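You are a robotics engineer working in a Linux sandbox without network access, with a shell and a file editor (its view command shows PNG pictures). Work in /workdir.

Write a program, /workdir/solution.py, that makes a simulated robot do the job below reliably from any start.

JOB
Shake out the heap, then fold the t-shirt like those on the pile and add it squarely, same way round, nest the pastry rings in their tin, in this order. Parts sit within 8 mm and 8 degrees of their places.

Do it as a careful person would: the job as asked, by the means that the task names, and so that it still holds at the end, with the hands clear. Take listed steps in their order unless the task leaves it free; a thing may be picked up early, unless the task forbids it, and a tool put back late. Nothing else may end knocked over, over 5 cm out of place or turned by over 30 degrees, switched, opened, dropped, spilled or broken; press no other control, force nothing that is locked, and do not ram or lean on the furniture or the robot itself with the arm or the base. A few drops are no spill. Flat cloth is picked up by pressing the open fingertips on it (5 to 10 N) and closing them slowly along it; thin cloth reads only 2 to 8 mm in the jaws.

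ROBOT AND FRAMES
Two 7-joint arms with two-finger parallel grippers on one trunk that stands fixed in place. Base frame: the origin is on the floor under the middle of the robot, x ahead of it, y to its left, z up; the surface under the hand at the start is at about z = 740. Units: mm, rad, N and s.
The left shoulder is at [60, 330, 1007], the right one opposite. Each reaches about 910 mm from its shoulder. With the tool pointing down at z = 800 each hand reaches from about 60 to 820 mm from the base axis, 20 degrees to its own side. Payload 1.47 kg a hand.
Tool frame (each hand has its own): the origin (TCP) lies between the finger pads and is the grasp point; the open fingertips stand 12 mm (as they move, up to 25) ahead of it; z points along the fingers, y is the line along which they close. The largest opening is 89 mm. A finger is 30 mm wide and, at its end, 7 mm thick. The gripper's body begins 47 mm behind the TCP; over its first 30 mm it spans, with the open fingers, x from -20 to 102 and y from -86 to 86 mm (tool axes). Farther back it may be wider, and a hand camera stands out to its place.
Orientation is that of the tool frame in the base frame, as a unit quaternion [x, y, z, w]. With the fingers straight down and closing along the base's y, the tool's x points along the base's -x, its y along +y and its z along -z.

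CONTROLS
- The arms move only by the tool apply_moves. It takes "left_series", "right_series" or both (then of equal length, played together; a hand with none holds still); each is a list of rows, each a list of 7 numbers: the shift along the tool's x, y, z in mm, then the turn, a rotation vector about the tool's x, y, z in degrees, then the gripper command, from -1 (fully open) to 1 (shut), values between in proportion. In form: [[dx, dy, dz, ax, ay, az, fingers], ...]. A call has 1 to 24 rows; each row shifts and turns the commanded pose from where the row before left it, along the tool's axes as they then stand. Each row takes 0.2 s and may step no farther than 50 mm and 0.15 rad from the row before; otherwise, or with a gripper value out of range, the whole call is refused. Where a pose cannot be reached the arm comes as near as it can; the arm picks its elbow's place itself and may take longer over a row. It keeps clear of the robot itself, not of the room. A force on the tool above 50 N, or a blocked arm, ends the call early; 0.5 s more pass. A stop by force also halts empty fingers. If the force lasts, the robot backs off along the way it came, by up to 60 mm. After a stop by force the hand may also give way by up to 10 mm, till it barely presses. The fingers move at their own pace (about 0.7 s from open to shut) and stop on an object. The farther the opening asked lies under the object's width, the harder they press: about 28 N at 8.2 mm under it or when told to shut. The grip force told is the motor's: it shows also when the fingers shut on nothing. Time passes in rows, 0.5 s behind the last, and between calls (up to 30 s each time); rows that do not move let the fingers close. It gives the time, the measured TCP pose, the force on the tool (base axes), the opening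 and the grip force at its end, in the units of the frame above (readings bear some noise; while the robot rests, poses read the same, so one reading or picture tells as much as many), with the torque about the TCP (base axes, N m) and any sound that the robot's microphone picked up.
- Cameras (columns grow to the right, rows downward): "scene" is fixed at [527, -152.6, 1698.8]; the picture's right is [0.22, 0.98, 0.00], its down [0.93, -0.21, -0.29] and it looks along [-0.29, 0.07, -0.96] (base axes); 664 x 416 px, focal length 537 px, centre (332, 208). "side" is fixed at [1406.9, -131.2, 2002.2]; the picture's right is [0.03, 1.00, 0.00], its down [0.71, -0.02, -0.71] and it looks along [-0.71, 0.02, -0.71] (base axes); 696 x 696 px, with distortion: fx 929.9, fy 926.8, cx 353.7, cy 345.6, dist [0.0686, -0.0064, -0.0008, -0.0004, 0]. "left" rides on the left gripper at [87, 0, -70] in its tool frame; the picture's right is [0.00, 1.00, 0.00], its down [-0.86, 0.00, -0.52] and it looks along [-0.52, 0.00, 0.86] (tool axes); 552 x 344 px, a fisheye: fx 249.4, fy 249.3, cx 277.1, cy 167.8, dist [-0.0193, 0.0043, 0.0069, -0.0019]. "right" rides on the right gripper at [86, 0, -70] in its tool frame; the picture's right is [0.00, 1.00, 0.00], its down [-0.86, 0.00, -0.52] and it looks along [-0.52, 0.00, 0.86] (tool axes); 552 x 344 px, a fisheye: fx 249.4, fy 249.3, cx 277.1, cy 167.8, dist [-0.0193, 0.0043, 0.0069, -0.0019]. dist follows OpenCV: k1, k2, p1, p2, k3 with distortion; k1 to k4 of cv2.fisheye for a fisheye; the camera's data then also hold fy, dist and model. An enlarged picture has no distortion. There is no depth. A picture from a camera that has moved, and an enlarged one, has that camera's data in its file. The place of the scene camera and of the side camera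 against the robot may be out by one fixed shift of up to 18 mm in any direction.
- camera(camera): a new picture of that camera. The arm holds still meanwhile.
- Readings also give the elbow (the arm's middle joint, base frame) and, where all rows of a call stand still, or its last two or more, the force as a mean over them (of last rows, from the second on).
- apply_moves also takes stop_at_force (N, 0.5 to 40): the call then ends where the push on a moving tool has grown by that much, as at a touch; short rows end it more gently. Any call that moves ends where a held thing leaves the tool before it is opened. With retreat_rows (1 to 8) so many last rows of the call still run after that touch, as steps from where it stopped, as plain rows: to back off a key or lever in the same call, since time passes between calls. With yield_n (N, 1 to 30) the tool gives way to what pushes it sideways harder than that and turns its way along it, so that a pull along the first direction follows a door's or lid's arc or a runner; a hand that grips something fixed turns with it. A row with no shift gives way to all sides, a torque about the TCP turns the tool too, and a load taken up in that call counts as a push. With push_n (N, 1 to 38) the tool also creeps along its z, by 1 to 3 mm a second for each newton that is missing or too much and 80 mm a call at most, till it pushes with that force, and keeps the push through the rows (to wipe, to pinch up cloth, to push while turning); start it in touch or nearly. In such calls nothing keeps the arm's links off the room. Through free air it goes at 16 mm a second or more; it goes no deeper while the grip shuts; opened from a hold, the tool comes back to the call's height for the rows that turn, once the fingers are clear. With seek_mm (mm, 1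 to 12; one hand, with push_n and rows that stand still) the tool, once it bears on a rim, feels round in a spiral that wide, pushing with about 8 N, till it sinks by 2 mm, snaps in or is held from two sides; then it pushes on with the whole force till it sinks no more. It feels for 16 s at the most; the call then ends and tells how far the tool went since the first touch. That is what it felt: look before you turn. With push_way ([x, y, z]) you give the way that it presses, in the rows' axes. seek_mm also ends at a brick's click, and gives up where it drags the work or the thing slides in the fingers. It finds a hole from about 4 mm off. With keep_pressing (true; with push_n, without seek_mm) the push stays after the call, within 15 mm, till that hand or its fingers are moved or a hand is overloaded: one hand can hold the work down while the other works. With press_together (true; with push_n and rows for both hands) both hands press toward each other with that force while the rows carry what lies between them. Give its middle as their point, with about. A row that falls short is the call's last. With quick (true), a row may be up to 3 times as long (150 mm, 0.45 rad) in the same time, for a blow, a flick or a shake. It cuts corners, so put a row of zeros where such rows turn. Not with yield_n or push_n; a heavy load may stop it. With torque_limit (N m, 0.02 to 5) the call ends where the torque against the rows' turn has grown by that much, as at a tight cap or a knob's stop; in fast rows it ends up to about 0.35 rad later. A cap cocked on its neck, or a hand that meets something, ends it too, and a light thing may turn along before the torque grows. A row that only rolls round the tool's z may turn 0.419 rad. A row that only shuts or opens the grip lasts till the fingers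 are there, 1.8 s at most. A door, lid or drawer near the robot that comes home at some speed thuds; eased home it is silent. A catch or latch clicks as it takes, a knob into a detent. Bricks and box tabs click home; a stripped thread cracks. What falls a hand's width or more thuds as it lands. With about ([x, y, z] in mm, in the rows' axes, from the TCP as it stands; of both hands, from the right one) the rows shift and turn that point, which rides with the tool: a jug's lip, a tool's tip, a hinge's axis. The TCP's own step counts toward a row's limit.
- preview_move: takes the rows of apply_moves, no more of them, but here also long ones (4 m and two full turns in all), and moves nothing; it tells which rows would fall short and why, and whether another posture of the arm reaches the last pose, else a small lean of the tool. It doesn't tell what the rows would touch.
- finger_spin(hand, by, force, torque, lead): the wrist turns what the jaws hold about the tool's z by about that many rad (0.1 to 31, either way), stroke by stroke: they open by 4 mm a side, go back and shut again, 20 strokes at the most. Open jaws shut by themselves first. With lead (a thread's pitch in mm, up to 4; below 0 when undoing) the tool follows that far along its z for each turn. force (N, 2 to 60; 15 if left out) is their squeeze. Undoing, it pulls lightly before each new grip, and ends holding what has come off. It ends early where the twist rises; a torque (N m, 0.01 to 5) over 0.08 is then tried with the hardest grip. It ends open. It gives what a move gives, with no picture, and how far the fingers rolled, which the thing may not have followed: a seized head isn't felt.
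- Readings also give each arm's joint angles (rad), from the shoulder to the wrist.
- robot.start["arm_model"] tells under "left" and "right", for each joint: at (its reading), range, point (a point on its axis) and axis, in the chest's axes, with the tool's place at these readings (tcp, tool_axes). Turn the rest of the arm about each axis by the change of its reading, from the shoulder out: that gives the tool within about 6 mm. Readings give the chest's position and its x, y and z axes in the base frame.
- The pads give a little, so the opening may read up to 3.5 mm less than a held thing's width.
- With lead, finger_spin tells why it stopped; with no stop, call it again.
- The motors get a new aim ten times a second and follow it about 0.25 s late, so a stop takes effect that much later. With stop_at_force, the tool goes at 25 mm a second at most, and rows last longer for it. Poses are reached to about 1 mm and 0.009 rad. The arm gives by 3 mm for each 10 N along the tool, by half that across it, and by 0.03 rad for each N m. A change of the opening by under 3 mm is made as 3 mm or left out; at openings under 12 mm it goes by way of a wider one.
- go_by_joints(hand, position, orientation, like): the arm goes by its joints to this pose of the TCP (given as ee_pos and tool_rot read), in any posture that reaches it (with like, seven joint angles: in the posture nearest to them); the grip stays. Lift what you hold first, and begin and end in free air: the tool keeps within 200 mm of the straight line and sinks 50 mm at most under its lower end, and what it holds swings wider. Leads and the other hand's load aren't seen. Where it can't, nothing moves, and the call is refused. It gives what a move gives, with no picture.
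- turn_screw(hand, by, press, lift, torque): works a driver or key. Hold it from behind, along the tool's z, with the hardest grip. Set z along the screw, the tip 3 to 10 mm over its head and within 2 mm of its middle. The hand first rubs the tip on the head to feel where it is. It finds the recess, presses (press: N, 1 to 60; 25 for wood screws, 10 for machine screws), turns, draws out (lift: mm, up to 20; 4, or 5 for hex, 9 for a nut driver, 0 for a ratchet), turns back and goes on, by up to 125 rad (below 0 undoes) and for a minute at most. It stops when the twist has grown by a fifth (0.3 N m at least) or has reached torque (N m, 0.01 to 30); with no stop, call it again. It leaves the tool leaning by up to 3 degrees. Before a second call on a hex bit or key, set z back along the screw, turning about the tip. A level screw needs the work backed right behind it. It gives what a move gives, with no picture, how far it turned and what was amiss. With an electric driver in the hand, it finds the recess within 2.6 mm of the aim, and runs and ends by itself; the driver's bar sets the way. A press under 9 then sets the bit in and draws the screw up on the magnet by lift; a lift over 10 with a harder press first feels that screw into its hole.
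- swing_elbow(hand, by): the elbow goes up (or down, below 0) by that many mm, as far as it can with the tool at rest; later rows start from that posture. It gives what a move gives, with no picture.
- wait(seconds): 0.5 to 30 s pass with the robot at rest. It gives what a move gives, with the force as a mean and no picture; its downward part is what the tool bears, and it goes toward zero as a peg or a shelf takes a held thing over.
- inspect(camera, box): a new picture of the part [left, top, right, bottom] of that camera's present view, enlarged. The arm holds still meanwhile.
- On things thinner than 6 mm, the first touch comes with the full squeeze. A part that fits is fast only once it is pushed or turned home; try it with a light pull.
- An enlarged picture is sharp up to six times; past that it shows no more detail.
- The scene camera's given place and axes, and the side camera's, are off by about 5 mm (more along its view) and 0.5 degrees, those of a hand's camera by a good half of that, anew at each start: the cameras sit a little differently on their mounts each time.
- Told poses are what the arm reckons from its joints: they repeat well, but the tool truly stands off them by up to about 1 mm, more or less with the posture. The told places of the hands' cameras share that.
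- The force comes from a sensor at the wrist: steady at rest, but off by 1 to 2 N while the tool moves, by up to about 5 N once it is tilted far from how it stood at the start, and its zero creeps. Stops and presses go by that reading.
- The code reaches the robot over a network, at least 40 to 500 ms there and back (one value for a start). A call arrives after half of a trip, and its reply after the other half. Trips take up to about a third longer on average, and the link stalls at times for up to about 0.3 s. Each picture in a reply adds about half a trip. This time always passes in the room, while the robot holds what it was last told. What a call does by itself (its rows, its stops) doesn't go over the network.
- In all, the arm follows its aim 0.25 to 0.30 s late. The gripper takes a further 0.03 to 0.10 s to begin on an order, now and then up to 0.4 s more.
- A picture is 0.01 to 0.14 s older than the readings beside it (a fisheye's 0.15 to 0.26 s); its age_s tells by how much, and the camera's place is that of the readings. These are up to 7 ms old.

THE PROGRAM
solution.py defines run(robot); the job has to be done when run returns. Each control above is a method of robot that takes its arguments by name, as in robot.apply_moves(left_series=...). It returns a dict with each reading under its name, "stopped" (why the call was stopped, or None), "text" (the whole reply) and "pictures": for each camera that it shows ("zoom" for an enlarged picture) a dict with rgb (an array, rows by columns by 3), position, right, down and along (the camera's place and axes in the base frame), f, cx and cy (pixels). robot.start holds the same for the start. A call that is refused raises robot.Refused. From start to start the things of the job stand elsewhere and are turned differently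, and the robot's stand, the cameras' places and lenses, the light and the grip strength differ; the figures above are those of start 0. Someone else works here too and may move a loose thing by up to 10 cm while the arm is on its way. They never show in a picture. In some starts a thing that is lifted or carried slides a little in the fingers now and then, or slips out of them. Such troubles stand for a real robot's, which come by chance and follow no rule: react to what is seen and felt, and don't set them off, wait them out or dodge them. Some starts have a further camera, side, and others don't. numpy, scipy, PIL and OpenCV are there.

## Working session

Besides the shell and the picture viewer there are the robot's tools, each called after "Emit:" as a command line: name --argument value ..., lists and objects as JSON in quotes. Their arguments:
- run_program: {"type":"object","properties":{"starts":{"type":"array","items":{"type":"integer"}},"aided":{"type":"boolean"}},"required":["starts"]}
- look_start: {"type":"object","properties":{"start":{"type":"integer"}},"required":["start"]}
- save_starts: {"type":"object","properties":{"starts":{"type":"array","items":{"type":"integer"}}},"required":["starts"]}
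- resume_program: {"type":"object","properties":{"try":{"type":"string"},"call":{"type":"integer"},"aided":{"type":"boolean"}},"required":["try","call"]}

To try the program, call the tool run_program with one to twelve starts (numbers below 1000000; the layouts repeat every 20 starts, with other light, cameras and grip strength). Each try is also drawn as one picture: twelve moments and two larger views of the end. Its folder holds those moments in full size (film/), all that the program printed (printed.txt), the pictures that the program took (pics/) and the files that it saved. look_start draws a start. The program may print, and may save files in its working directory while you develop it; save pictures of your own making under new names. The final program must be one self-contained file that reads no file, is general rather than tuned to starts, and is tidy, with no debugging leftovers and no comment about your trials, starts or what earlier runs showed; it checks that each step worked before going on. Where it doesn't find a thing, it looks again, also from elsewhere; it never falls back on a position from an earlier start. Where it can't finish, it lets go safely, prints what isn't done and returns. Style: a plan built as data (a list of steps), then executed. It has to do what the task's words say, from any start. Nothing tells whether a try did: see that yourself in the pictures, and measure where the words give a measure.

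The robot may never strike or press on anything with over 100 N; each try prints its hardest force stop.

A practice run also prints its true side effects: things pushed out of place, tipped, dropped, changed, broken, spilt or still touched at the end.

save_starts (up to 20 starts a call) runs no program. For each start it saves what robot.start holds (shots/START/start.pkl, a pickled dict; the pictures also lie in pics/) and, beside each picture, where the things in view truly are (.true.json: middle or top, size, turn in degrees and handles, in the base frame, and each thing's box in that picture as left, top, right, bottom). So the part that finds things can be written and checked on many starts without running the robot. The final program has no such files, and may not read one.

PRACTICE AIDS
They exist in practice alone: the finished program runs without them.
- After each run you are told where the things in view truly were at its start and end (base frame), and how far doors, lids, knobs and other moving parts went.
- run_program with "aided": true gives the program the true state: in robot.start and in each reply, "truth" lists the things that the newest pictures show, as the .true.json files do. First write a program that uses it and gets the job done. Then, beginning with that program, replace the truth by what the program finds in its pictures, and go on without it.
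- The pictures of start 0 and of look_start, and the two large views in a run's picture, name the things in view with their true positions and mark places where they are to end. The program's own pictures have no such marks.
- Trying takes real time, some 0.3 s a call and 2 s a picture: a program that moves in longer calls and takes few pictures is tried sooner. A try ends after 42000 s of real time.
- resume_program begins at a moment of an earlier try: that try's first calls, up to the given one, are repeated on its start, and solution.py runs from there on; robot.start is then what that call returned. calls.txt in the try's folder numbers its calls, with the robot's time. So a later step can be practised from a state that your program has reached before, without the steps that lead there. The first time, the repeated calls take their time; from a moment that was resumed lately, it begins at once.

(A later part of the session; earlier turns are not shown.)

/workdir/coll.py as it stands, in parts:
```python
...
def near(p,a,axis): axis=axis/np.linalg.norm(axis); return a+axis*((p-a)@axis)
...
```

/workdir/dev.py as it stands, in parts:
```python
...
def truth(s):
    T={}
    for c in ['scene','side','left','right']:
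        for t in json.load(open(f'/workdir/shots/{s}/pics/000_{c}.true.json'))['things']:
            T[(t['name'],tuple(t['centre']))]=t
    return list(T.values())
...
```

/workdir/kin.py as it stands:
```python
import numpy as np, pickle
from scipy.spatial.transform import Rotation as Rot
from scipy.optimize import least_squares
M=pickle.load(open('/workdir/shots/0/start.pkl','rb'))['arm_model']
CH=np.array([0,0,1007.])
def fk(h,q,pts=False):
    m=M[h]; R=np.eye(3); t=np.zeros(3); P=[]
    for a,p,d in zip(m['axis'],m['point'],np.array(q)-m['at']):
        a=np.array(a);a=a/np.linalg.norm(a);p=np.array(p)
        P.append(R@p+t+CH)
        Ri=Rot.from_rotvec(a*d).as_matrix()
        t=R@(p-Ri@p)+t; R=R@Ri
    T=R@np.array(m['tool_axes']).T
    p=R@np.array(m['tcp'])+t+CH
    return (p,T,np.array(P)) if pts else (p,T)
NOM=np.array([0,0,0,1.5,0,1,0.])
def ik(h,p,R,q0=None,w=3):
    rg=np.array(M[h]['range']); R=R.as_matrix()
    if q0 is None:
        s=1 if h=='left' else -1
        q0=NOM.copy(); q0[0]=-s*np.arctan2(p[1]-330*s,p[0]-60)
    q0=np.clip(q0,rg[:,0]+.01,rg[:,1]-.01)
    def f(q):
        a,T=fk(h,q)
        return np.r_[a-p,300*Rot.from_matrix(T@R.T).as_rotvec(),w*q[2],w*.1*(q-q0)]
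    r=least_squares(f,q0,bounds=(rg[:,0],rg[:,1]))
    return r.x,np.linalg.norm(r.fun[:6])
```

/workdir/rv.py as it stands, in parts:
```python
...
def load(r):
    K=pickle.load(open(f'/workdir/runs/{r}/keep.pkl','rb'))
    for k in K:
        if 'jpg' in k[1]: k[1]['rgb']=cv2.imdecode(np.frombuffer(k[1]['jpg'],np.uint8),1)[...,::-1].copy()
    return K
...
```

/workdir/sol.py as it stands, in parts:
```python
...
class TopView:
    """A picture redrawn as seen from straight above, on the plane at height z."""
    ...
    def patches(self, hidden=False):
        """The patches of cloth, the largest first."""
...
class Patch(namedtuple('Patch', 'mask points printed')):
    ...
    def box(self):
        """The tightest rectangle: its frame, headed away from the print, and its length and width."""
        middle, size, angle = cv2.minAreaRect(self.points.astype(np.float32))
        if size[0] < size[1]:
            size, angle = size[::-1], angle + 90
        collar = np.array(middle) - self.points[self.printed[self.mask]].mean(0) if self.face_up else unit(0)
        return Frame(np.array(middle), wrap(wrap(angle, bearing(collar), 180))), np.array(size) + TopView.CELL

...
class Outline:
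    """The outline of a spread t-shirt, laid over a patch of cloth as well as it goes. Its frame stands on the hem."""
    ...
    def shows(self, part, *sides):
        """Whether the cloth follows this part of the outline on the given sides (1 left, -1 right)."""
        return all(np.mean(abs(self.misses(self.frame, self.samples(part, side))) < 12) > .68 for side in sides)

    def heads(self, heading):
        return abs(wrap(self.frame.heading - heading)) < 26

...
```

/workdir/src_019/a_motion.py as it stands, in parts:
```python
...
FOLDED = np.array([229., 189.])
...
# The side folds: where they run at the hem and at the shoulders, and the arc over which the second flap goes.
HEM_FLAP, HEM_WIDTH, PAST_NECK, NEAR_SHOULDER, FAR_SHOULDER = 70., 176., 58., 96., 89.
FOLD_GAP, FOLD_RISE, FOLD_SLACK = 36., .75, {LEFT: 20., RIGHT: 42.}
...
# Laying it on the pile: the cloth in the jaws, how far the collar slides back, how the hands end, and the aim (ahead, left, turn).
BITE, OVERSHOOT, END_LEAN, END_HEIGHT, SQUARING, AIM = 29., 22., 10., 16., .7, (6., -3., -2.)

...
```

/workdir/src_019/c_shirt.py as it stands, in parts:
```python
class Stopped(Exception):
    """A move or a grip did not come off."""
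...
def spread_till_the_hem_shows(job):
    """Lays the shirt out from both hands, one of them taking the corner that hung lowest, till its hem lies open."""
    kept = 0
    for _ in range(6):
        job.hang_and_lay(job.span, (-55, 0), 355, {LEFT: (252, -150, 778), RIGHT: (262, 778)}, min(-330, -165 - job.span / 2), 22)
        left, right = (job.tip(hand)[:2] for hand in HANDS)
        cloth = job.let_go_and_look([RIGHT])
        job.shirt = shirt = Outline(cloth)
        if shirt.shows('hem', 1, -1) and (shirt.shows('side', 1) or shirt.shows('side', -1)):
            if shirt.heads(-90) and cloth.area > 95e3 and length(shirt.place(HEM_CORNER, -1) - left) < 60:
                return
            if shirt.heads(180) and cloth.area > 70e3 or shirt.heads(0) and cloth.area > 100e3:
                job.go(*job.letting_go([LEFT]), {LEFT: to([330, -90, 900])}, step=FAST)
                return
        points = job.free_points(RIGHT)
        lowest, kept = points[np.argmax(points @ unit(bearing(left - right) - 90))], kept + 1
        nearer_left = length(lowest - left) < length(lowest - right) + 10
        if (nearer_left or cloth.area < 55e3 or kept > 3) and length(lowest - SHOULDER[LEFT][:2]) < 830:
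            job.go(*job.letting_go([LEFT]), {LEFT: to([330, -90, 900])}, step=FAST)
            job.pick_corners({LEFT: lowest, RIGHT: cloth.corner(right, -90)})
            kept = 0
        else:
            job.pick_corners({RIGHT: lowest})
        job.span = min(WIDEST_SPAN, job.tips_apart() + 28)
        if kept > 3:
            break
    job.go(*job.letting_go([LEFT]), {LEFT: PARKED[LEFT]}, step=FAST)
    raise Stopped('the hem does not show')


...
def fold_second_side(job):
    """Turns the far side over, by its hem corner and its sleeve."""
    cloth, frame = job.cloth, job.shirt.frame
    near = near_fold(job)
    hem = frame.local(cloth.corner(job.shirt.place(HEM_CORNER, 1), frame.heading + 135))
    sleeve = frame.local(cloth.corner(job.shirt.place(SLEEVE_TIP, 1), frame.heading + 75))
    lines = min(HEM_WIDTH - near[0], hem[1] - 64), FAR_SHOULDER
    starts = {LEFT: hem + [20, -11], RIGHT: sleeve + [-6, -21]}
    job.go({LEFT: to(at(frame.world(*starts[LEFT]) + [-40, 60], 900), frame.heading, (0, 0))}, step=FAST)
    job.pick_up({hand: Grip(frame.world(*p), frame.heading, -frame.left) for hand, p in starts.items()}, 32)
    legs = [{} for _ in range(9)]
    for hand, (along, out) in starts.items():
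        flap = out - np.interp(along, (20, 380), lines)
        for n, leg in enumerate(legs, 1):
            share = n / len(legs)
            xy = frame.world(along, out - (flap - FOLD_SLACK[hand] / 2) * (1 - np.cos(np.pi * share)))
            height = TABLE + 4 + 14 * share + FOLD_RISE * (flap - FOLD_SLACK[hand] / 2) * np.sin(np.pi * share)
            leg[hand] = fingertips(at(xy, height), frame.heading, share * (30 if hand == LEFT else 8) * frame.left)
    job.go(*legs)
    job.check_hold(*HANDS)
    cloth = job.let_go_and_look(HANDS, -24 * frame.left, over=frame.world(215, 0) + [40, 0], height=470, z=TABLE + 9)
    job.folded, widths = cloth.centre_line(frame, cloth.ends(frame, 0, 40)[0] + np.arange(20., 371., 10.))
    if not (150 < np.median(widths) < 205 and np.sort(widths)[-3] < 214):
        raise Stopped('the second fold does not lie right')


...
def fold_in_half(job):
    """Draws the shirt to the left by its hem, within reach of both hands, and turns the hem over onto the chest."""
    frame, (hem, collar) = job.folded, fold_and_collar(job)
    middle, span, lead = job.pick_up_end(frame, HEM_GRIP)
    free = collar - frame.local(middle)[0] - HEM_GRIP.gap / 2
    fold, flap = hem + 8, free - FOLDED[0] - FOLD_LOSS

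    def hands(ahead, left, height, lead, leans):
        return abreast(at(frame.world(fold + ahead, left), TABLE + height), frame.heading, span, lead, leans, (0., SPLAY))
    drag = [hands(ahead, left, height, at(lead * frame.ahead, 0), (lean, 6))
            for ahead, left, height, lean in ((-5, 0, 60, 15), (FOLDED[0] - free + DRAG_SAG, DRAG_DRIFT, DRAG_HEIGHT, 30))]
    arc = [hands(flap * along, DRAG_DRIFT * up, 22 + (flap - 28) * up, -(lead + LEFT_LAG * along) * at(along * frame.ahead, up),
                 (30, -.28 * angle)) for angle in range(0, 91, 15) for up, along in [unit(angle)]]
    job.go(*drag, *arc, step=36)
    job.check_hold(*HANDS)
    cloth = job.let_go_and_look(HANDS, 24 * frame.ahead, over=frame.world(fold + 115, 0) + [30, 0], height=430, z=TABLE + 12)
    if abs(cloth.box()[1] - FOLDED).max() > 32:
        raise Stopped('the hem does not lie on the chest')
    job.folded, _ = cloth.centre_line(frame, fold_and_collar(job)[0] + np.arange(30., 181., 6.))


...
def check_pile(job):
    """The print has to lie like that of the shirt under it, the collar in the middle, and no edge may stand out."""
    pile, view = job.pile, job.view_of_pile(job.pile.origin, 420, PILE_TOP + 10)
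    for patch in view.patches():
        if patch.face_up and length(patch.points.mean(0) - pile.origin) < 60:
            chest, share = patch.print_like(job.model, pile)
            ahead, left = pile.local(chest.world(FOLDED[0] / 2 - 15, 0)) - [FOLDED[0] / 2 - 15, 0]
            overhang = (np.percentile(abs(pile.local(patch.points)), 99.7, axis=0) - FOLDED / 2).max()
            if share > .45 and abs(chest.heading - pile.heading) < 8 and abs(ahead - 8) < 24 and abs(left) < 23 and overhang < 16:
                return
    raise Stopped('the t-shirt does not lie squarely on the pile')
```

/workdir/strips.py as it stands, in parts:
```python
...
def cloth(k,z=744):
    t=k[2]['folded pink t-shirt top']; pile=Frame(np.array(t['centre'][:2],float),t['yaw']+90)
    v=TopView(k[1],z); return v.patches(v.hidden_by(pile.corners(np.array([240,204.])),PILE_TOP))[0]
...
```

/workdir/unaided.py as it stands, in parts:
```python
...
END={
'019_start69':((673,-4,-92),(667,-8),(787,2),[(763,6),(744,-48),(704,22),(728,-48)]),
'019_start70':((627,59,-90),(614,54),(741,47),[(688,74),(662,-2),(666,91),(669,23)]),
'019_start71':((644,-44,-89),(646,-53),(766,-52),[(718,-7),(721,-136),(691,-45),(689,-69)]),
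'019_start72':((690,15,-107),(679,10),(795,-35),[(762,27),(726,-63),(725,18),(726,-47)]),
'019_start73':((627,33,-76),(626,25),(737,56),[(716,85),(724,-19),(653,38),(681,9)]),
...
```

```bash
cd /workdir; sed -n '1,30p' runs/019_start75/calls.txt | cut -c1-260; cat dry.py | head -80; cat fake.py | head -120
```

```text
1 3.5 s go_by_joints
2 7.0 s go_by_joints
3 7.8 s apply_moves
4 7.9 s inspect
5 9.3 s apply_moves
6 9.4 s inspect
7 16.7 s apply_moves
8 21.8 s apply_moves
9 25.8 s apply_moves
10 25.9 s inspect
11 27.1 s apply_moves
12 29.1 s apply_moves
13 32.3 s apply_moves
14 37.0 s apply_moves
15 42.3 s apply_moves
16 44.1 s apply_moves
17 44.2 s inspect
18 46.9 s apply_moves
19 50.1 s apply_moves
20 54.3 s apply_moves
21 58.0 s apply_moves
22 61.2 s apply_moves
23 61.3 s inspect
24 65.0 s apply_moves
25 67.2 s apply_moves
26 70.7 s apply_moves
27 76.2 s apply_moves
28 79.6 s apply_moves
29 84.5 s apply_moves
30 84.5 s inspect
"""offline dry run of sol.py with made-up pictures"""
import sys, numpy as np, cv2, sol
from fake import Fake
from dev import truth
H=np.array([(0,159),(0,-159),(252,-159),(247,-202),(323,-240),(390,-122),(430,-50),(430,50),(390,122),(323,240),(247,202),(252,159)],float)
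PR=np.array([(235,-40),(235,40),(320,25),(320,-25)],float)
def put(o,ang,H=H):
    u=sol.unit(ang); v=np.array([-u[1],u[0]]); return np.array(o)+H@np.array([u,v])
def rect(x0,x1,y0,y1): return np.array([[x0,y0],[x0,y1],[x1,y1],[x1,y0]],float)
def dry(S,classA,verbose=True):
    f=Fake(S,None)
    t=[x for x in truth(S) if x['name'].startswith('folded') and x['centre'][2]>760]
    pc,ph=(np.array(t[0]['centre'][:2]),t[0].get('yaw',t[0].get('turn'))+90) if t else (np.array([620,0.]),0)
    flat=[put((240,-328),2)]+([] if classA else [put((240,-328),2,PR)])
    def cut(lo,hi,top=0):
        P=np.array([(0,0),(0,159),(252,159),(247,202),(323,240),(390,122),(404,97),(430,50),(419,0)],float)
        near=np.array([(0,0),(0,83),(404,97),(430,50),(419,0)],float)
        Q=np.vstack([P if hi>200 else near,near[::-1]*[1,-1]]); Q[:,0]=np.maximum(Q[:,0],top); return Q
    tl=np.array([(240,-150),(240,-585),(330,-600),(340,-527),(575,-527),(575,-209),(340,-209),(330,-140.)])
    seq=[[],[rect(440,540,-380,-280)],[np.array([[460,-490],[310,-260],[377,-230],[480,-350.]])],[np.array([[260,-150],[420,-380],[560,-380],[500,-250.]])],
         [np.array([(240,-150),(240,-585),(540,-440),(480,-300.)])],[tl],*([[put((250,-328),2,H*[.95,1])]] if S%2 else []),flat]
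    o=(322,-150)
    if classA: seq+=[[put(o,-84,cut(0,300)),put(o,-84,PR)]]
    seq+=[[put(o,-84,cut(0,300))],[put(o,-84,cut(0,0))],[put(np.array(o)-195*sol.unit(-84),-84,cut(0,0,203))],[],[]]
    it=iter(seq)
    def pic(s,r):
        e=next(it); p=dict(position=np.array([470,-250,1500.]),right=np.array([0,-1.,0]),down=np.array([-1.,0,0]),along=np.array([0,0,-1.]),f=480,cx=276,cy=276)
        im=np.full((552,552,3),180,np.uint8)
        for q,c,z in [(put(pc,ph,rect(-114,114,-94,94)),(160,85,110),782),(put(pc,ph,rect(-100,0,-35,35)),(220,220,220),782)]+[(q,c,744) for q,c in zip(e,[(160,85,110),(220,220,220)])]:
            cv2.fillPoly(im,[sol.project(p,np.c_[q,np.full(len(q),z)]).astype(np.int32)],c)
        p['rgb']=im; return p
    f.pic=pic; f.verbose=verbose
    plan=sol.build_plan()[:11]; job=sol.Job(f)
    call=job.arms.call
    def c(name,**k):
        r=call(name,**k)
        if verbose: print('  ',f.n,name,len(k.get('left_series',k.get('right_series',[]))),*[np.round(job.arms.place(h)).astype(int).tolist() for h in sol.HANDS],[round(job.arms.opening(h)) for h in sol.HANDS],'push' if 'push_n' in k else '',round(f.t))
        return r
    job.arms.call=c
    print(S,sol.execute(job,plan),f.t,f.n,job.folded)
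if __name__=='__main__':
    dry(int(sys.argv[1]),int(sys.argv[2]),len(sys.argv)>3)
"""offline stand-in for the robot: checks row limits and reach only"""
import numpy as np, glob
from scipy.spatial.transform import Rotation as Rot
from dev import start, truth, loadpic
from kin import ik, fk
from coll import clearance
class Fake:
    class Refused(Exception): pass
    def __init__(s,S,pic=None):
        s.start=start(S); s.start['truth']=truth(S); s.d=dict(s.start); s.d.pop('truth'); s.d.pop('pictures'); s.d.update(stopped=None,text=''); s.t=0; s.n=0
        s.q={h:np.array(s.d[h+'_joint angles']) for h in ('left','right')}; s.pic=pic
    def apply_moves(s,left_series=None,right_series=None,quick=False,**k):
        m=3 if quick else 1; n=0; s.n+=1; Q={h:[(s.q[h].copy(),s.d[h+'_opening'])] for h in s.q}
        if left_series and right_series: assert len(left_series)==len(right_series)
        for h,rows in (('left',left_series),('right',right_series)):
            if not rows: continue
            assert 1<=len(rows)<=24; n=len(rows)
            p=np.array(s.d[h+'_ee_pos']);R=Rot.from_quat(s.d[h+'_tool_rot']); worst=0; j7=0
            for r in rows:
                assert np.linalg.norm(r[:3])<=50*m and np.radians(np.linalg.norm(r[3:6]))<=.15*m and abs(r[6])<=1
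                p=p+R.apply(r[:3]);R=R*Rot.from_rotvec(np.radians(r[3:6]))
                q0=s.q[h].copy(); q0[3]=max(q0[3],.6)
                s.q[h],e=ik(h,p,R,q0,w=1); j7=max(j7,abs(s.q[h][6]),abs(s.q[h][4]))
                Q[h].append((s.q[h].copy(),(1-r[6])*44.35))
                if e>worst: worst=e; at=(p.round(),s.q[h].round(2))
            if worst>2 or j7>2.5 or s.q[h][3]>3.05: print('  call',s.n,'reach',h,round(worst),round(j7,2),at)
            s.d[h+'_ee_pos']=p.round(1).tolist();s.d[h+'_tool_rot']=R.as_quat().tolist();s.d[h+'_joint angles']=s.q[h].tolist()
            s.d[h+'_opening']=max(3.,(1-rows[-1][6])*44.35)
        C=[(clearance(*[Q[h][min(i,len(Q[h])-1)][0] for h in Q],*[Q[h][min(i,len(Q[h])-1)][1] for h in Q])[0],i) for i in range(1,n+1)]
        if min(C)[0][0]<45: print('  call',s.n,'clear',[c[0][0] for c in C],min(C))
        J6=[round(min(q[5] for q,g in Q[h]),2) for h in Q]
        if min(J6)<.2: print('  call',s.n,'J6',J6)
        s.t+=n*.2+.8; s.d['time']=round(s.t,1); return dict(s.d)
    def go_by_joints(s,hand,position,orientation,like):
        s.n+=1; s.q[hand],e=ik(hand,np.array(position),Rot.from_quat(orientation),np.array(like))
        if e>2: print('  reach joints',hand,e)
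        s.d[hand+'_ee_pos']=position;s.d[hand+'_tool_rot']=orientation;s.d[hand+'_joint angles']=s.q[hand].tolist(); return dict(s.d)
    def wait(s,seconds): s.n+=1; s.t+=seconds; return dict(s.d)
    def camera(s,camera):
        s.n+=1; s.t+=.5; return {'stopped':None,'text':'','pictures':{camera:s.start['pictures'].get(camera)}}
    def inspect(s,camera,box):
        s.n+=1; s.t+=.5; r={'stopped':None,'text':'','pictures':{}}
        r['pictures']['zoom']=s.pic(s,r); return r
```

```bash
cd /workdir; python3 - <<'E'
import re
def sub(f,a,b):
    s=open(f).read(); assert s.count(a)==1,(f,a,s.count(a)); open(f,'w').write(s.replace(a,b))
A,C='src/a_motion.py','src/c_shirt.py'
sub(A,'= 70., 176., 58., 96., 89.','= 73., 171., 54., 93., 84.')
sub(A,'(6., -3., -2.)','(8., 1., -2.)')
sub(C,'''        job.shirt = shirt = Outline(cloth)
        if shirt.shows('hem', 1, -1) and''','''        shirt = Outline(cloth, 180., 26.)
        if not (shirt.heads(180) and shirt.shows('hem', 1, -1) and shirt.shows('side', 1, -1)):
            shirt = Outline(cloth)
        job.shirt = shirt
        if shirt.shows('hem', 1, -1) and''')
sub(C,'''hem[1] - 64), FAR_SHOULDER
''','''hem[1] - 64), FAR_SHOULDER - (near[1] - NEAR_SHOULDER) / 2
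''')
sub(C,'if not (150 < np.median(widths) < 205 and np.sort(widths)[-3] < 214):','if not (150 < np.median(widths) < 196 and np.sort(widths)[-3] < 202):')
sub(C,'''    if abs(cloth.box()[1] - FOLDED).max() > 32:
        raise Stopped('the hem does not lie on the chest')''','''    if abs(cloth.box()[1] - (job.pile_size + FOLDED) / 2).max() > 21:
        raise Stopped('the folded t-shirt is not the size of those on the pile')''')
sub(C,'abs(ahead - 8) < 24','abs(ahead - 12) < 24')
E
./build.sh; diff sol.py solution.py; python3 - <<'E'
import rv,numpy as np
from sol import *
for s in range(69,76):
    K=rv.load(f'019_start{s}')
    print(s,[p.box()[1].round() for p in TopView(K[0][1],772).patches() if p.face_up])
E
python3 dry.py 0 0; python3 dry.py 5 1
```

```text
40c40
< HEM_FLAP, HEM_WIDTH, PAST_NECK, NEAR_SHOULDER, FAR_SHOULDER = 73., 171., 54., 93., 84.
---
> HEM_FLAP, HEM_WIDTH, PAST_NECK, NEAR_SHOULDER, FAR_SHOULDER = 70., 176., 58., 96., 89.
52c52
< BITE, OVERSHOOT, END_LEAN, END_HEIGHT, SQUARING, AIM = 29., 22., 10., 16., .7, (8., 1., -2.)
---
> BITE, OVERSHOOT, END_LEAN, END_HEIGHT, SQUARING, AIM = 29., 22., 10., 16., .7, (6., -3., -2.)
765,768c765
<         shirt = Outline(cloth, 180., 26.)
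<         if not (shirt.heads(180) and shirt.shows('hem', 1, -1) and shirt.shows('side', 1, -1)):
<             shirt = Outline(cloth)
<         job.shirt = shirt
---
>         job.shirt = shirt = Outline(cloth)
875c872
<     lines = min(HEM_WIDTH - near[0], hem[1] - 64), FAR_SHOULDER - (near[1] - NEAR_SHOULDER) / 2
---
>     lines = min(HEM_WIDTH - near[0], hem[1] - 64), FAR_SHOULDER
891c888
<     if not (150 < np.median(widths) < 196 and np.sort(widths)[-3] < 202):
---
>     if not (150 < np.median(widths) < 205 and np.sort(widths)[-3] < 214):
916,917c913,914
<     if abs(cloth.box()[1] - (job.pile_size + FOLDED) / 2).max() > 21:
<         raise Stopped('the folded t-shirt is not the size of those on the pile')
---
>     if abs(cloth.box()[1] - FOLDED).max() > 32:
>         raise Stopped('the hem does not lie on the chest')
949c946
<             if share > .45 and abs(chest.heading - pile.heading) < 8 and abs(ahead - 12) < 24 and abs(left) < 23 and overhang < 16:
---
>             if share > .45 and abs(chest.heading - pile.heading) < 8 and abs(ahead - 8) < 24 and abs(left) < 23 and overhang < 16:
69 [array([225., 183.])]
70 [array([220., 180.])]
71 [array([224., 184.])]
72 [array([227., 184.])]
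73 [array([225., 184.])]
74 [array([220., 180.])]
75 [array([224., 182.])]
  call 38 clear [22, 28, 35] ((22, 'wrist', 'upper'), 1)
  call 39 clear [35, 35, 35, 35, 35, 35, 36, 35, 36, 35, 36, 35, 36] ((35, 'wrist', 'upper'), 1)
  call 40 clear [20, 4, 23, 58, 102, 118, 143, 165, 165, 166, 173, 186, 194, 179, 194, 179, 186, 193, 200, 206] ((4, 'wrist', 'fore'), 2)
  call 54 clear [130, 143, 154, 91, 44] ((44, 'cam', 'wrist'), 5)
  call 55 clear [9, 20, 25] ((9, 'wrist', 'fore'), 1)
  call 56 clear [25, 25, 25, 25, 25, 25, 25, 25, 23, 25, 23, 25, 23, 25, 23] ((23, 'cam', 'links'), 9)
  call 57 clear [25, 27, 27, 27, 27, 27, 28, 28, 29, 29, 30, 32, 34, 37, 41, 44, 48, 52, 56, 59, 62] ((25, 'cam', 'links'), 1)
  call 57 J6 [np.float64(0.13), np.float64(1.1)]
  call 58 J6 [np.float64(0.09), np.float64(1.15)]
  call 66 clear [85, 104, 124, 71, 37] ((37, 'cam', 'wrist'), 5)
  call 67 clear [22, 22, 22] ((22, 'cam', 'body'), 2)
  call 67 J6 [np.float64(0.14), np.float64(1.26)]
  call 68 clear [22, 22, 22, 22, 22, 22, 22, 22, 22, 22, 20, 22, 20, 22, 20, 22, 20, 22] ((20, 'cam', 'links'), 11)
  call 68 J6 [np.float64(0.14), np.float64(1.26)]
  call 69 clear [24, 27, 27, 29, 31, 33, 36, 35, 34, 35, 34, 33, 34, 33, 33, 34, 33, 33, 34, 33, 32, 33, 31, 31] ((24, 'cam', 'links'), 1)
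  call 69 J6 [np.float64(0.14), np.float64(0.95)]
  call 70 clear [32, 31, 31, 31, 30, 31, 34] ((30, 'cam', 'flange'), 5)
  call 71 clear [33, 32, 30, 30, 31, 31, 31, 31, 31, 31, 31, 32] ((30, 'cam', 'flange'), 3)
  call 72 clear [32, 32, 32, 32, 32, 32, 32, 121, 216, 322, 434, 461] ((32, 'cam', 'flange'), 1)
0 [] 168.79999999999998 74 Frame(origin=array([ 323.97480872, -149.21427235]), heading=np.float64(-83.74140726131702))
  call 44 clear [22, 28, 35] ((22, 'wrist', 'upper'), 1)
  call 45 clear [35, 35, 35, 35, 35, 35, 36, 35, 36, 35, 36, 35, 36] ((35, 'wrist', 'upper'), 1)
  call 46 clear [20, 3, 20, 54, 98, 114, 142, 161, 160, 162, 169, 182, 190, 173, 190, 173, 182, 189, 196, 203] ((3, 'wrist', 'fore'), 2)
  call 67 clear [130, 143, 154, 91, 44] ((44, 'cam', 'wrist'), 5)
  call 68 clear [9, 20, 25] ((9, 'wrist', 'fore'), 1)
  call 69 clear [25, 25, 25, 25, 25, 25, 25, 25, 23, 25, 23, 25, 23, 25, 23] ((23, 'cam', 'links'), 9)
  call 70 clear [25, 27, 27, 27, 27, 27, 28, 28, 29, 29, 30, 32, 34, 37, 41, 44, 48, 52, 56, 59, 62] ((25, 'cam', 'links'), 1)
  call 70 J6 [np.float64(0.13), np.float64(1.1)]
  call 71 J6 [np.float64(0.09), np.float64(1.15)]
  call 79 clear [85, 104, 124, 71, 37] ((37, 'cam', 'wrist'), 5)
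  call 80 clear [22, 22, 22] ((22, 'cam', 'body'), 2)
  call 80 J6 [np.float64(0.14), np.float64(1.26)]
  call 81 clear [22, 22, 22, 22, 22, 22, 22, 22, 22, 22, 20, 22, 20, 22, 20, 22, 20, 22] ((20, 'cam', 'links'), 11)
  call 81 J6 [np.float64(0.14), np.float64(1.26)]
  call 82 clear [24, 27, 27, 29, 31, 33, 36, 34, 35, 34, 34, 33, 34, 33, 34, 33, 33, 32, 31, 32, 31, 31, 30, 30] ((24, 'cam', 'links'), 1)
  call 82 J6 [np.float64(0.14), np.float64(0.93)]
  call 83 clear [30, 30, 30, 30, 31, 31, 31, 31, 31, 31, 31, 32] ((30, 'cam', 'flange'), 1)
  call 84 clear [32, 32, 32, 32, 32, 32, 32, 108, 202, 310, 375] ((32, 'cam', 'flange'), 1)
5 [] 201.40000000000003 86 Frame(origin=array([ 323.97480872, -149.21427235]), heading=np.float64(-83.74140726131702))
```

```bash
cd /workdir; cp sol.py solution.py; cp -r src src_020
```

```text
(no output)
```

Emit:
run_program --starts '[76,77,78,79,80,81,82]'

```text
start 76: the program ran to its end; ended at 521 s after 187 calls; force stops 0; side effects: none; picture: runs/020_start76/film.png
truly, at the start (base frame, mm): pink t-shirt middle [494.0, -325.0, 775.0], its own corners (two of the hem, then the upper outer ends) [[428.0, -321.0, 741.0], [486.0, -320.0, 741.0], [528.0, -420.0, 741.0], [439.0, -247.0, 746.0]], the middle of its top edge [580.0, -326.0, 750.0], 19% lying open; ring tin middle [407.0, -24.0, 751.0], turned -86.0 degrees; largest pastry ring middle [396.0, 78.0, 756.0], turned -104.0 degrees; large pastry ring middle [284.0, -10.0, 756.0], turned -100.0 degrees; medium pastry ring middle [286.0, 80.0, 756.0], turned -114.0 degrees; small pastry ring middle [358.0, 148.0, 756.0], turned -72.0 degrees; smallest pastry ring middle [285.0, 143.0, 756.0], turned -92.0 degrees; folded pink t-shirt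 middle [617.0, 36.0, 771.0], turned -80.0 degrees; folded pink t-shirt middle [616.0, 46.0, 750.0], turned -82.0 degrees
truly, at the end (base frame, mm): pink t-shirt middle [615.0, 42.0, 793.0], its own corners (two of the hem, then the upper outer ends) [[696.0, 74.0, 792.0], [712.0, 1.0, 789.0], [647.0, 91.0, 791.0], [671.0, 28.0, 798.0]], the middle of its top edge [725.0, 58.0, 782.0], 29% lying open; ring tin middle [407.0, -24.0, 751.0], turned -86.0 degrees; largest pastry ring middle [407.0, -24.0, 760.0], turned -113.0 degrees; large pastry ring middle [407.0, -25.0, 760.0], turned -92.0 degrees; medium pastry ring middle [407.0, -24.0, 760.0], turned -114.0 degrees; small pastry ring middle [407.0, -24.0, 760.0], turned -90.0 degrees; smallest pastry ring middle [408.0, -24.0, 760.0], turned -92.0 degrees; espresso cup middle [353.0, -638.0, 764.0], turned 90.0 degrees; white truffle middle [284.0, -618.0, 753.0], turned -89.0 degrees; folded pink t-shirt middle [615.0, 36.0, 771.0], turned -80.0 degrees; mini tartlet middle [283.0, -688.0, 751.0], turned -90.0 degrees; folded pink t-shirt middle [614.0, 45.0, 750.0], turned -82.0 degrees; mini canele middle [355.0, -725.0, 756.0], turned -90.0 degrees; pistachio cake middle [283.0, -765.0, 749.0], turned -90.0 degrees; mousse glass middle [355.0, -800.0, 763.0], turned -90.0 degrees
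fold its first side: the first fold does not lie right
Done.

start 77: the program ran to its end; ended at 356 s after 147 calls; force stops 0; side effects: none; picture: runs/020_start77/film.png
truly, at the start (base frame, mm): pink t-shirt middle [486.0, -335.0, 775.0], its own corners (two of the hem, then the upper outer ends) [[552.0, -339.0, 741.0], [494.0, -340.0, 741.0], [451.0, -241.0, 741.0], [541.0, -413.0, 746.0]], the middle of its top edge [400.0, -335.0, 750.0], 19% lying open; ring tin middle [421.0, -80.0, 751.0], turned -78.0 degrees; largest pastry ring middle [503.0, 153.0, 756.0], turned -87.0 degrees; large pastry ring middle [299.0, -29.0, 756.0], turned -118.0 degrees; medium pastry ring middle [402.0, 79.0, 756.0], turned -120.0 degrees; small pastry ring middle [383.0, 152.0, 756.0], turned -94.0 degrees; smallest pastry ring middle [282.0, 44.0, 756.0], turned -96.0 degrees; folded pink t-shirt middle [614.0, -19.0, 771.0], turned -86.0 degrees; folded pink t-shirt middle [615.0, -13.0, 750.0], turned -88.0 degrees; espresso cup middle [353.0, -638.0, 764.0], turned 90.0 degrees; white truffle middle [283.0, -615.0, 753.0], turned -90.0 degrees
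truly, at the end (base frame, mm): pink t-shirt middle [612.0, -19.0, 795.0], its own corners (two of the hem, then the upper outer ends) [[682.0, 20.0, 786.0], [698.0, -70.0, 787.0], [656.0, 8.0, 795.0], [671.0, -72.0, 801.0]], the middle of its top edge [734.0, 6.0, 778.0], 29% lying open; ring tin middle [421.0, -80.0, 751.0], turned -78.0 degrees; largest pastry ring middle [421.0, -83.0, 760.0], turned -114.0 degrees; large pastry ring middle [421.0, -82.0, 760.0], turned -110.0 degrees; medium pastry ring middle [420.0, -82.0, 760.0], turned -130.0 degrees; small pastry ring middle [421.0, -82.0, 760.0], turned -117.0 degrees; smallest pastry ring middle [422.0, -82.0, 760.0], turned -95.0 degrees; espresso cup middle [353.0, -638.0, 764.0], turned 90.0 degrees; white truffle middle [283.0, -615.0, 753.0], turned -90.0 degrees; folded pink t-shirt middle [612.0, -19.0, 771.0], turned -86.0 degrees; mini tartlet middle [283.0, -688.0, 751.0], turned -90.0 degrees; mini canele middle [355.0, -725.0, 756.0], turned -90.0 degrees; folded pink t-shirt middle [613.0, -14.0, 750.0], turned -88.0 degrees; pistachio cake middle [283.0, -765.0, 749.0], turned -90.0 degrees; mousse glass middle [355.0, -800.0, 763.0], turned -90.0 degrees
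Done.

start 78: the program ran to its end; ended at 699 s after 274 calls; force stops 0; side effects: none; picture: runs/020_start78/film.png
truly, at the start (base frame, mm): pink t-shirt middle [494.0, -325.0, 775.0], its own corners (two of the hem, then the upper outer ends) [[428.0, -321.0, 741.0], [486.0, -320.0, 741.0], [528.0, -420.0, 741.0], [439.0, -247.0, 746.0]], the middle of its top edge [580.0, -326.0, 750.0], 19% lying open; ring tin middle [380.0, -46.0, 751.0], turned -82.0 degrees; largest pastry ring middle [385.0, 44.0, 756.0], turned -85.0 degrees; large pastry ring middle [278.0, -79.0, 756.0], turned -106.0 degrees; medium pastry ring middle [286.0, 48.0, 756.0], turned -93.0 degrees; small pastry ring middle [360.0, 108.0, 756.0], turned -97.0 degrees; smallest pastry ring middle [333.0, 160.0, 756.0], turned -101.0 degrees; folded pink t-shirt middle [583.0, 43.0, 771.0], turned -82.0 degrees; folded pink t-shirt middle [583.0, 51.0, 750.0], turned -85.0 degrees
truly, at the end (base frame, mm): pink t-shirt middle [586.0, 42.0, 795.0], its own corners (two of the hem, then the upper outer ends) [[667.0, 80.0, 783.0], [674.0, -10.0, 786.0], [629.0, 89.0, 791.0], [650.0, 11.0, 805.0]], the middle of its top edge [702.0, 58.0, 779.0], 29% lying open; ring tin middle [380.0, -46.0, 751.0], turned -82.0 degrees; largest pastry ring middle [380.0, -45.0, 760.0], turned -84.0 degrees; large pastry ring middle [380.0, -44.0, 760.0], turned -91.0 degrees; medium pastry ring middle [379.0, -43.0, 760.0], turned -95.0 degrees; small pastry ring middle [379.0, -44.0, 760.0], turned -110.0 degrees; smallest pastry ring middle [379.0, -42.0, 760.0], turned -125.0 degrees; espresso cup middle [353.0, -638.0, 764.0], turned 90.0 degrees; folded pink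 t-shirt middle [583.0, 43.0, 771.0], turned -82.0 degrees; white truffle middle [284.0, -619.0, 753.0], turned -88.0 degrees; folded pink t-shirt middle [583.0, 51.0, 750.0], turned -85.0 degrees; mini tartlet middle [283.0, -688.0, 751.0], turned -90.0 degrees; mini canele middle [355.0, -725.0, 756.0], turned -90.0 degrees; pistachio cake middle [283.0, -765.0, 749.0], turned -90.0 degrees; mousse glass middle [355.0, -800.0, 763.0], turned -90.0 degrees
fold its first side: the first fold does not lie right
spread the t-shirt: the hem does not show
nest the 48 mm ring: no ring stands where it was seen
Done.

start 79: the program ran to its end; ended at 487 s after 202 calls; force stops 0; side effects: none; picture: runs/020_start79/film.png
truly, at the start (base frame, mm): pink t-shirt middle [486.0, -335.0, 775.0], its own corners (two of the hem, then the upper outer ends) [[552.0, -339.0, 741.0], [494.0, -340.0, 741.0], [451.0, -241.0, 741.0], [541.0, -414.0, 746.0]], the middle of its top edge [400.0, -335.0, 750.0], 19% lying open; ring tin middle [373.0, -75.0, 751.0], turned -92.0 degrees; largest pastry ring middle [379.0, 56.0, 756.0], turned -121.0 degrees; large pastry ring middle [287.0, -72.0, 756.0], turned -93.0 degrees; medium pastry ring middle [284.0, 75.0, 756.0], turned -109.0 degrees; small pastry ring middle [431.0, 159.0, 756.0], turned -67.0 degrees; smallest pastry ring middle [285.0, 146.0, 756.0], turned -114.0 degrees; folded pink t-shirt middle [609.0, -22.0, 771.0], turned -107.0 degrees; folded pink t-shirt middle [607.0, -17.0, 750.0], turned -110.0 degrees
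truly, at the end (base frame, mm): pink t-shirt middle [612.0, -21.0, 795.0], its own corners (two of the hem, then the upper outer ends) [[705.0, -2.0, 783.0], [673.0, -102.0, 787.0], [659.0, 4.0, 797.0], [650.0, -79.0, 803.0]], the middle of its top edge [719.0, -62.0, 779.0], 28% lying open; ring tin middle [373.0, -75.0, 751.0], turned -92.0 degrees; largest pastry ring middle [372.0, -74.0, 760.0], turned -131.0 degrees; large pastry ring middle [373.0, -74.0, 760.0], turned -103.0 degrees; medium pastry ring middle [373.0, -74.0, 760.0], turned -113.0 degrees; small pastry ring middle [373.0, -75.0, 760.0], turned -99.0 degrees; smallest pastry ring middle [375.0, -76.0, 760.0], turned -127.0 degrees; espresso cup middle [353.0, -638.0, 764.0], turned 90.0 degrees; white truffle middle [284.0, -621.0, 753.0], turned -89.0 degrees; folded pink t-shirt middle [609.0, -22.0, 771.0], turned -107.0 degrees; mini tartlet middle [283.0, -688.0, 751.0], turned -90.0 degrees; folded pink t-shirt middle [607.0, -17.0, 750.0], turned -110.0 degrees; mini canele middle [355.0, -725.0, 756.0], turned -90.0 degrees; pistachio cake middle [283.0, -765.0, 749.0], turned -90.0 degrees; mousse glass middle [355.0, -800.0, 763.0], turned -90.0 degrees
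fold its first side: the first fold does not lie right
Done.

start 80: the program ran to its end; ended at 394 s after 156 calls; force stops 0; side effects: none; picture: runs/020_start80/film.png
truly, at the start (base frame, mm): pink t-shirt middle [494.0, -325.0, 775.0], its own corners (two of the hem, then the upper outer ends) [[428.0, -321.0, 741.0], [486.0, -320.0, 741.0], [529.0, -419.0, 741.0], [439.0, -247.0, 746.0]], the middle of its top edge [580.0, -325.0, 750.0], 19% lying open; ring tin middle [440.0, -21.0, 751.0], turned -74.0 degrees; largest pastry ring middle [464.0, 102.0, 756.0], turned -84.0 degrees; large pastry ring middle [304.0, -40.0, 756.0], turned -67.0 degrees; medium pastry ring middle [263.0, 65.0, 756.0], turned -96.0 degrees; small pastry ring middle [393.0, 164.0, 756.0], turned -84.0 degrees; smallest pastry ring middle [395.0, 75.0, 756.0], turned -80.0 degrees; espresso cup middle [353.0, -638.0, 764.0], turned 90.0 degrees; white truffle middle [283.0, -615.0, 753.0], turned -90.0 degrees; folded pink t-shirt middle [666.0, 32.0, 771.0], turned -85.0 degrees; folded pink t-shirt middle [666.0, 39.0, 750.0], turned -87.0 degrees
truly, at the end (base frame, mm): pink t-shirt middle [662.0, 29.0, 795.0], its own corners (two of the hem, then the upper outer ends) [[760.0, 53.0, 783.0], [742.0, -11.0, 785.0], [691.0, 77.0, 791.0], [725.0, -12.0, 808.0]], the middle of its top edge [775.0, 47.0, 783.0], 27% lying open; ring tin middle [440.0, -21.0, 751.0], turned -74.0 degrees; largest pastry ring middle [441.0, -21.0, 760.0], turned -97.0 degrees; large pastry ring middle [441.0, -21.0, 760.0], turned -56.0 degrees; medium pastry ring middle [441.0, -21.0, 760.0], turned -90.0 degrees; small pastry ring middle [441.0, -21.0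, 760.0], turned -99.0 degrees; smallest pastry ring middle [441.0, -21.0, 760.0], turned -90.0 degrees; espresso cup middle [353.0, -638.0, 764.0], turned 90.0 degrees; white truffle middle [284.0, -618.0, 753.0], turned -88.0 degrees; mini tartlet middle [283.0, -688.0, 751.0], turned -90.0 degrees; mini canele middle [355.0, -725.0, 756.0], turned -90.0 degrees; pistachio cake middle [283.0, -765.0, 749.0], turned -90.0 degrees; folded pink t-shirt middle [666.0, 32.0, 771.0], turned -85.0 degrees; mousse glass middle [355.0, -800.0, 763.0], turned -90.0 degrees; folded pink t-shirt middle [666.0, 39.0, 750.0], turned -87.0 degrees
shake out the heap: stopped in row 6 (right hand): the held thing left the tool; the commanded pose is now the measured one
take the far corner: stopped in row 4 (left hand): the held thing left the tool; the commanded pose is now the measured one
Done.

start 81: the program ran to its end; ended at 422 s after 170 calls; force stops 0; side effects: none; picture: runs/020_start81/film.png
truly, at the start (base frame, mm): pink t-shirt middle [494.0, -325.0, 775.0], its own corners (two of the hem, then the upper outer ends) [[428.0, -321.0, 741.0], [486.0, -320.0, 741.0], [528.0, -420.0, 741.0], [439.0, -247.0, 746.0]], the middle of its top edge [580.0, -326.0, 750.0], 19% lying open; ring tin middle [489.0, 75.0, 751.0], turned -102.0 degrees; largest pastry ring middle [373.0, 73.0, 756.0], turned -108.0 degrees; large pastry ring middle [325.0, -51.0, 756.0], turned -74.0 degrees; medium pastry ring middle [263.0, 26.0, 756.0], turned -89.0 degrees; small pastry ring middle [404.0, 158.0, 756.0], turned -69.0 degrees; smallest pastry ring middle [326.0, 161.0, 756.0], turned -56.0 degrees
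truly, at the end (base frame, mm): pink t-shirt middle [686.0, -38.0, 796.0], its own corners (two of the hem, then the upper outer ends) [[780.0, -17.0, 792.0], [767.0, -110.0, 785.0], [732.0, 4.0, 793.0], [726.0, -76.0, 807.0]], the middle of its top edge [800.0, -43.0, 781.0], 28% lying open; ring tin middle [489.0, 75.0, 751.0], turned -102.0 degrees; largest pastry ring middle [490.0, 76.0, 760.0], turned -100.0 degrees; large pastry ring middle [491.0, 76.0, 760.0], turned -47.0 degrees; medium pastry ring middle [490.0, 76.0, 760.0], turned -65.0 degrees; small pastry ring middle [490.0, 75.0, 760.0], turned -78.0 degrees; smallest pastry ring middle [490.0, 76.0, 760.0], turned -49.0 degrees; espresso cup middle [353.0, -638.0, 764.0], turned 90.0 degrees; white truffle middle [284.0, -618.0, 753.0], turned -89.0 degrees; mini tartlet middle [283.0, -688.0, 751.0], turned -90.0 degrees; mini canele middle [355.0, -725.0, 756.0], turned -90.0 degrees; pistachio cake middle [283.0, -765.0, 749.0], turned -90.0 degrees; mousse glass middle [355.0, -800.0, 763.0], turned -90.0 degrees
spread the t-shirt: the hem does not show
Done.

start 82: the program ran to its end; ended at 420 s after 195 calls; force stops 0; side effects: none; picture: runs/020_start82/film.png
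truly, at the start (base frame, mm): pink t-shirt middle [486.0, -335.0, 775.0], its own corners (two of the hem, then the upper outer ends) [[552.0, -339.0, 741.0], [494.0, -340.0, 741.0], [451.0, -241.0, 741.0], [541.0, -414.0, 746.0]], the middle of its top edge [400.0, -335.0, 750.0], 19% lying open; ring tin middle [403.0, -33.0, 751.0], turned -63.0 degrees; largest pastry ring middle [412.0, 79.0, 756.0], turned -96.0 degrees; large pastry ring middle [302.0, -19.0, 756.0], turned -77.0 degrees; medium pastry ring middle [333.0, 60.0, 756.0], turned -84.0 degrees; small pastry ring middle [428.0, 148.0, 756.0], turned -75.0 degrees; smallest pastry ring middle [284.0, 38.0, 756.0], turned -81.0 degrees; folded pink t-shirt middle [646.0, 10.0, 771.0], turned -101.0 degrees; folded pink t-shirt middle [644.0, 10.0, 750.0], turned -104.0 degrees
truly, at the end (base frame, mm): pink t-shirt middle [643.0, 13.0, 793.0], its own corners (two of the hem, then the upper outer ends) [[738.0, 20.0, 789.0], [731.0, -64.0, 788.0], [685.0, 58.0, 795.0], [687.0, -34.0, 801.0]], the middle of its top edge [747.0, -18.0, 784.0], 28% lying open; ring tin middle [403.0, -33.0, 751.0], turned -63.0 degrees; largest pastry ring middle [403.0, -32.0, 760.0], turned 178.0 degrees; large pastry ring middle [404.0, -32.0, 760.0], turned -67.0 degrees; medium pastry ring middle [403.0, -31.0, 760.0], turned -120.0 degrees; small pastry ring middle [402.0, -30.0, 760.0], turned -90.0 degrees; smallest pastry ring middle [402.0, -30.0, 760.0], turned -75.0 degrees; espresso cup middle [353.0, -638.0, 764.0], turned 90.0 degrees; white truffle middle [284.0, -619.0, 753.0], turned -91.0 degrees; mini tartlet middle [283.0, -688.0, 751.0], turned -90.0 degrees; mini canele middle [355.0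, -725.0, 756.0], turned -90.0 degrees; folded pink t-shirt middle [644.0, 10.0, 771.0], turned -101.0 degrees; folded pink t-shirt middle [642.0, 10.0, 750.0], turned -104.0 degrees; pistachio cake middle [283.0, -765.0, 749.0], turned -90.0 degrees; mousse glass middle [355.0, -800.0, 763.0], turned -90.0 degrees
gauge the camera: the ring does not show from both sides
nest the 58 mm ring: no ring stands where it was seen
nest the 58 mm ring: the ring is not in the tin yet
nest the 58 mm ring: no ring stands where it was seen
nest the 58 mm ring: the ring is not in the tin yet
Done.
```

```bash
cd /workdir; python3 -c "
from dev import truth
print([ (x['centre'],x.get('yaw')) for x in truth(1) if x['name'].startswith('folded')])
import rv,glob
for r in ('017_start61','015_start41','012_start21'):
    try:
        K=rv.load(r); print(r,[k[2].get('folded pink t-shirt top') for k in K if k[2].get('folded pink t-shirt top')][:1])
    except Exception as e: print(r,e)
"
```

```text
[([686.0, -41.0, 771.0], -92.0), ([684.0, -40.0, 750.0], -95.0)]
017_start61 [{'name': 'folded pink t-shirt', 'centre': [686.0, -41.0, 771.0], 'size': [189.0, 229.0, 21.0], 'yaw': -92.0, 'tilt': 0, 'foot_top_z': [761.0, 782.0]}]
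015_start41 [{'name': 'folded pink t-shirt', 'centre': [686.0, -41.0, 771.0], 'size': [189.0, 229.0, 21.0], 'yaw': -92.0, 'tilt': 0, 'foot_top_z': [761.0, 782.0]}]
012_start21 [{'name': 'folded pink t-shirt', 'centre': [686.0, -41.0, 771.0], 'size': [189.0, 229.0, 21.0], 'yaw': -92.0, 'tilt': 0, 'foot_top_z': [761.0, 782.0]}]
```

```bash
cd /workdir; cat > ends.py <<'E'
END['020_start76']=((615,36,-80),(615,42),(725,58),[(696,74),(712,1),(647,91),(671,28)])
END['020_start77']=((612,-19,-86),(612,-19),(734,6),[(682,20),(698,-70),(656,8),(671,-72)])
END['020_start78']=((583,43,-82),(586,42),(702,58),[(667,80),(674,-10),(629,89),(650,11)])
END['020_start79']=((609,-22,-107),(612,-21),(719,-62),[(705,-2),(673,-102),(659,4),(650,-79)])
END['020_start80']=((666,32,-85),(662,29),(775,47),[(760,53),(742,-11),(691,77),(725,-12)])
END['020_start81']=((686,-41,-92),(686,-38),(800,-43),[(780,-17),(767,-110),(732,4),(726,-76)])
END['020_start82']=((644,10,-101),(643,13),(747,-18),[(738,20),(731,-64),(685,58),(687,-34)])
E
python3 unaided.py viz/un20.png 020
```

```text
020_start76 [18, 19] neck [112.   3.] mid [1. 6.] extent [[-108.0, 108.0], [-89.0, 104.0]] size [216. 194.] boxturn 0.1 printturn 0.0 fill 0.91 pile fill 0.91 est [25.  1.]
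020_start77 [11, 12] neck [123.  16.] mid [0. 0.] extent [[-108.0, 123.0], [-94.0, 98.0]] size [231. 193.] boxturn -1.7 printturn 0.0 fill 0.89 pile fill 0.91 est [14. 19.]
020_start78 [29, 30] neck [120.  -2.] mid [ 3. -1.] extent [[-106.0, 129.0], [-98.0, 96.0]] size [236. 194.] boxturn 3.3 printturn 0.0 fill 0.86 pile fill 0.9 est [21.  3.]
020_start79 [20, 21] neck [117.  -6.] mid [3. 2.] extent [[-105.0, 121.0], [-92.0, 99.0]] size [226. 192.] boxturn 0.6 printturn 0.0 fill 0.89 pile fill 0.91 est [31.  8.]
020_start80 [13, 14] neck [110.   5.] mid [-4. -3.] extent [[-110.0, 117.0], [-93.0, 96.0]] size [227. 190.] boxturn 2.4 printturn 0.0 fill 0.85 pile fill 0.91 est [13.  7.]
020_start81 [15, 16] neck [114.   2.] mid [-0.  3.] extent [[-104.0, 116.0], [-94.0, 96.0]] size [220. 190.] boxturn -2.6 printturn 0.0 fill 0.89 pile fill 0.91 est [22. -1.]
020_start82 [10, 11] neck [106.  -8.] mid [-2.  3.] extent [[-102.0, 111.0], [-89.0, 101.0]] size [213. 190.] boxturn -0.1 printturn 0.0 fill 0.9 pile fill 0.91 est [13. -2.]
```

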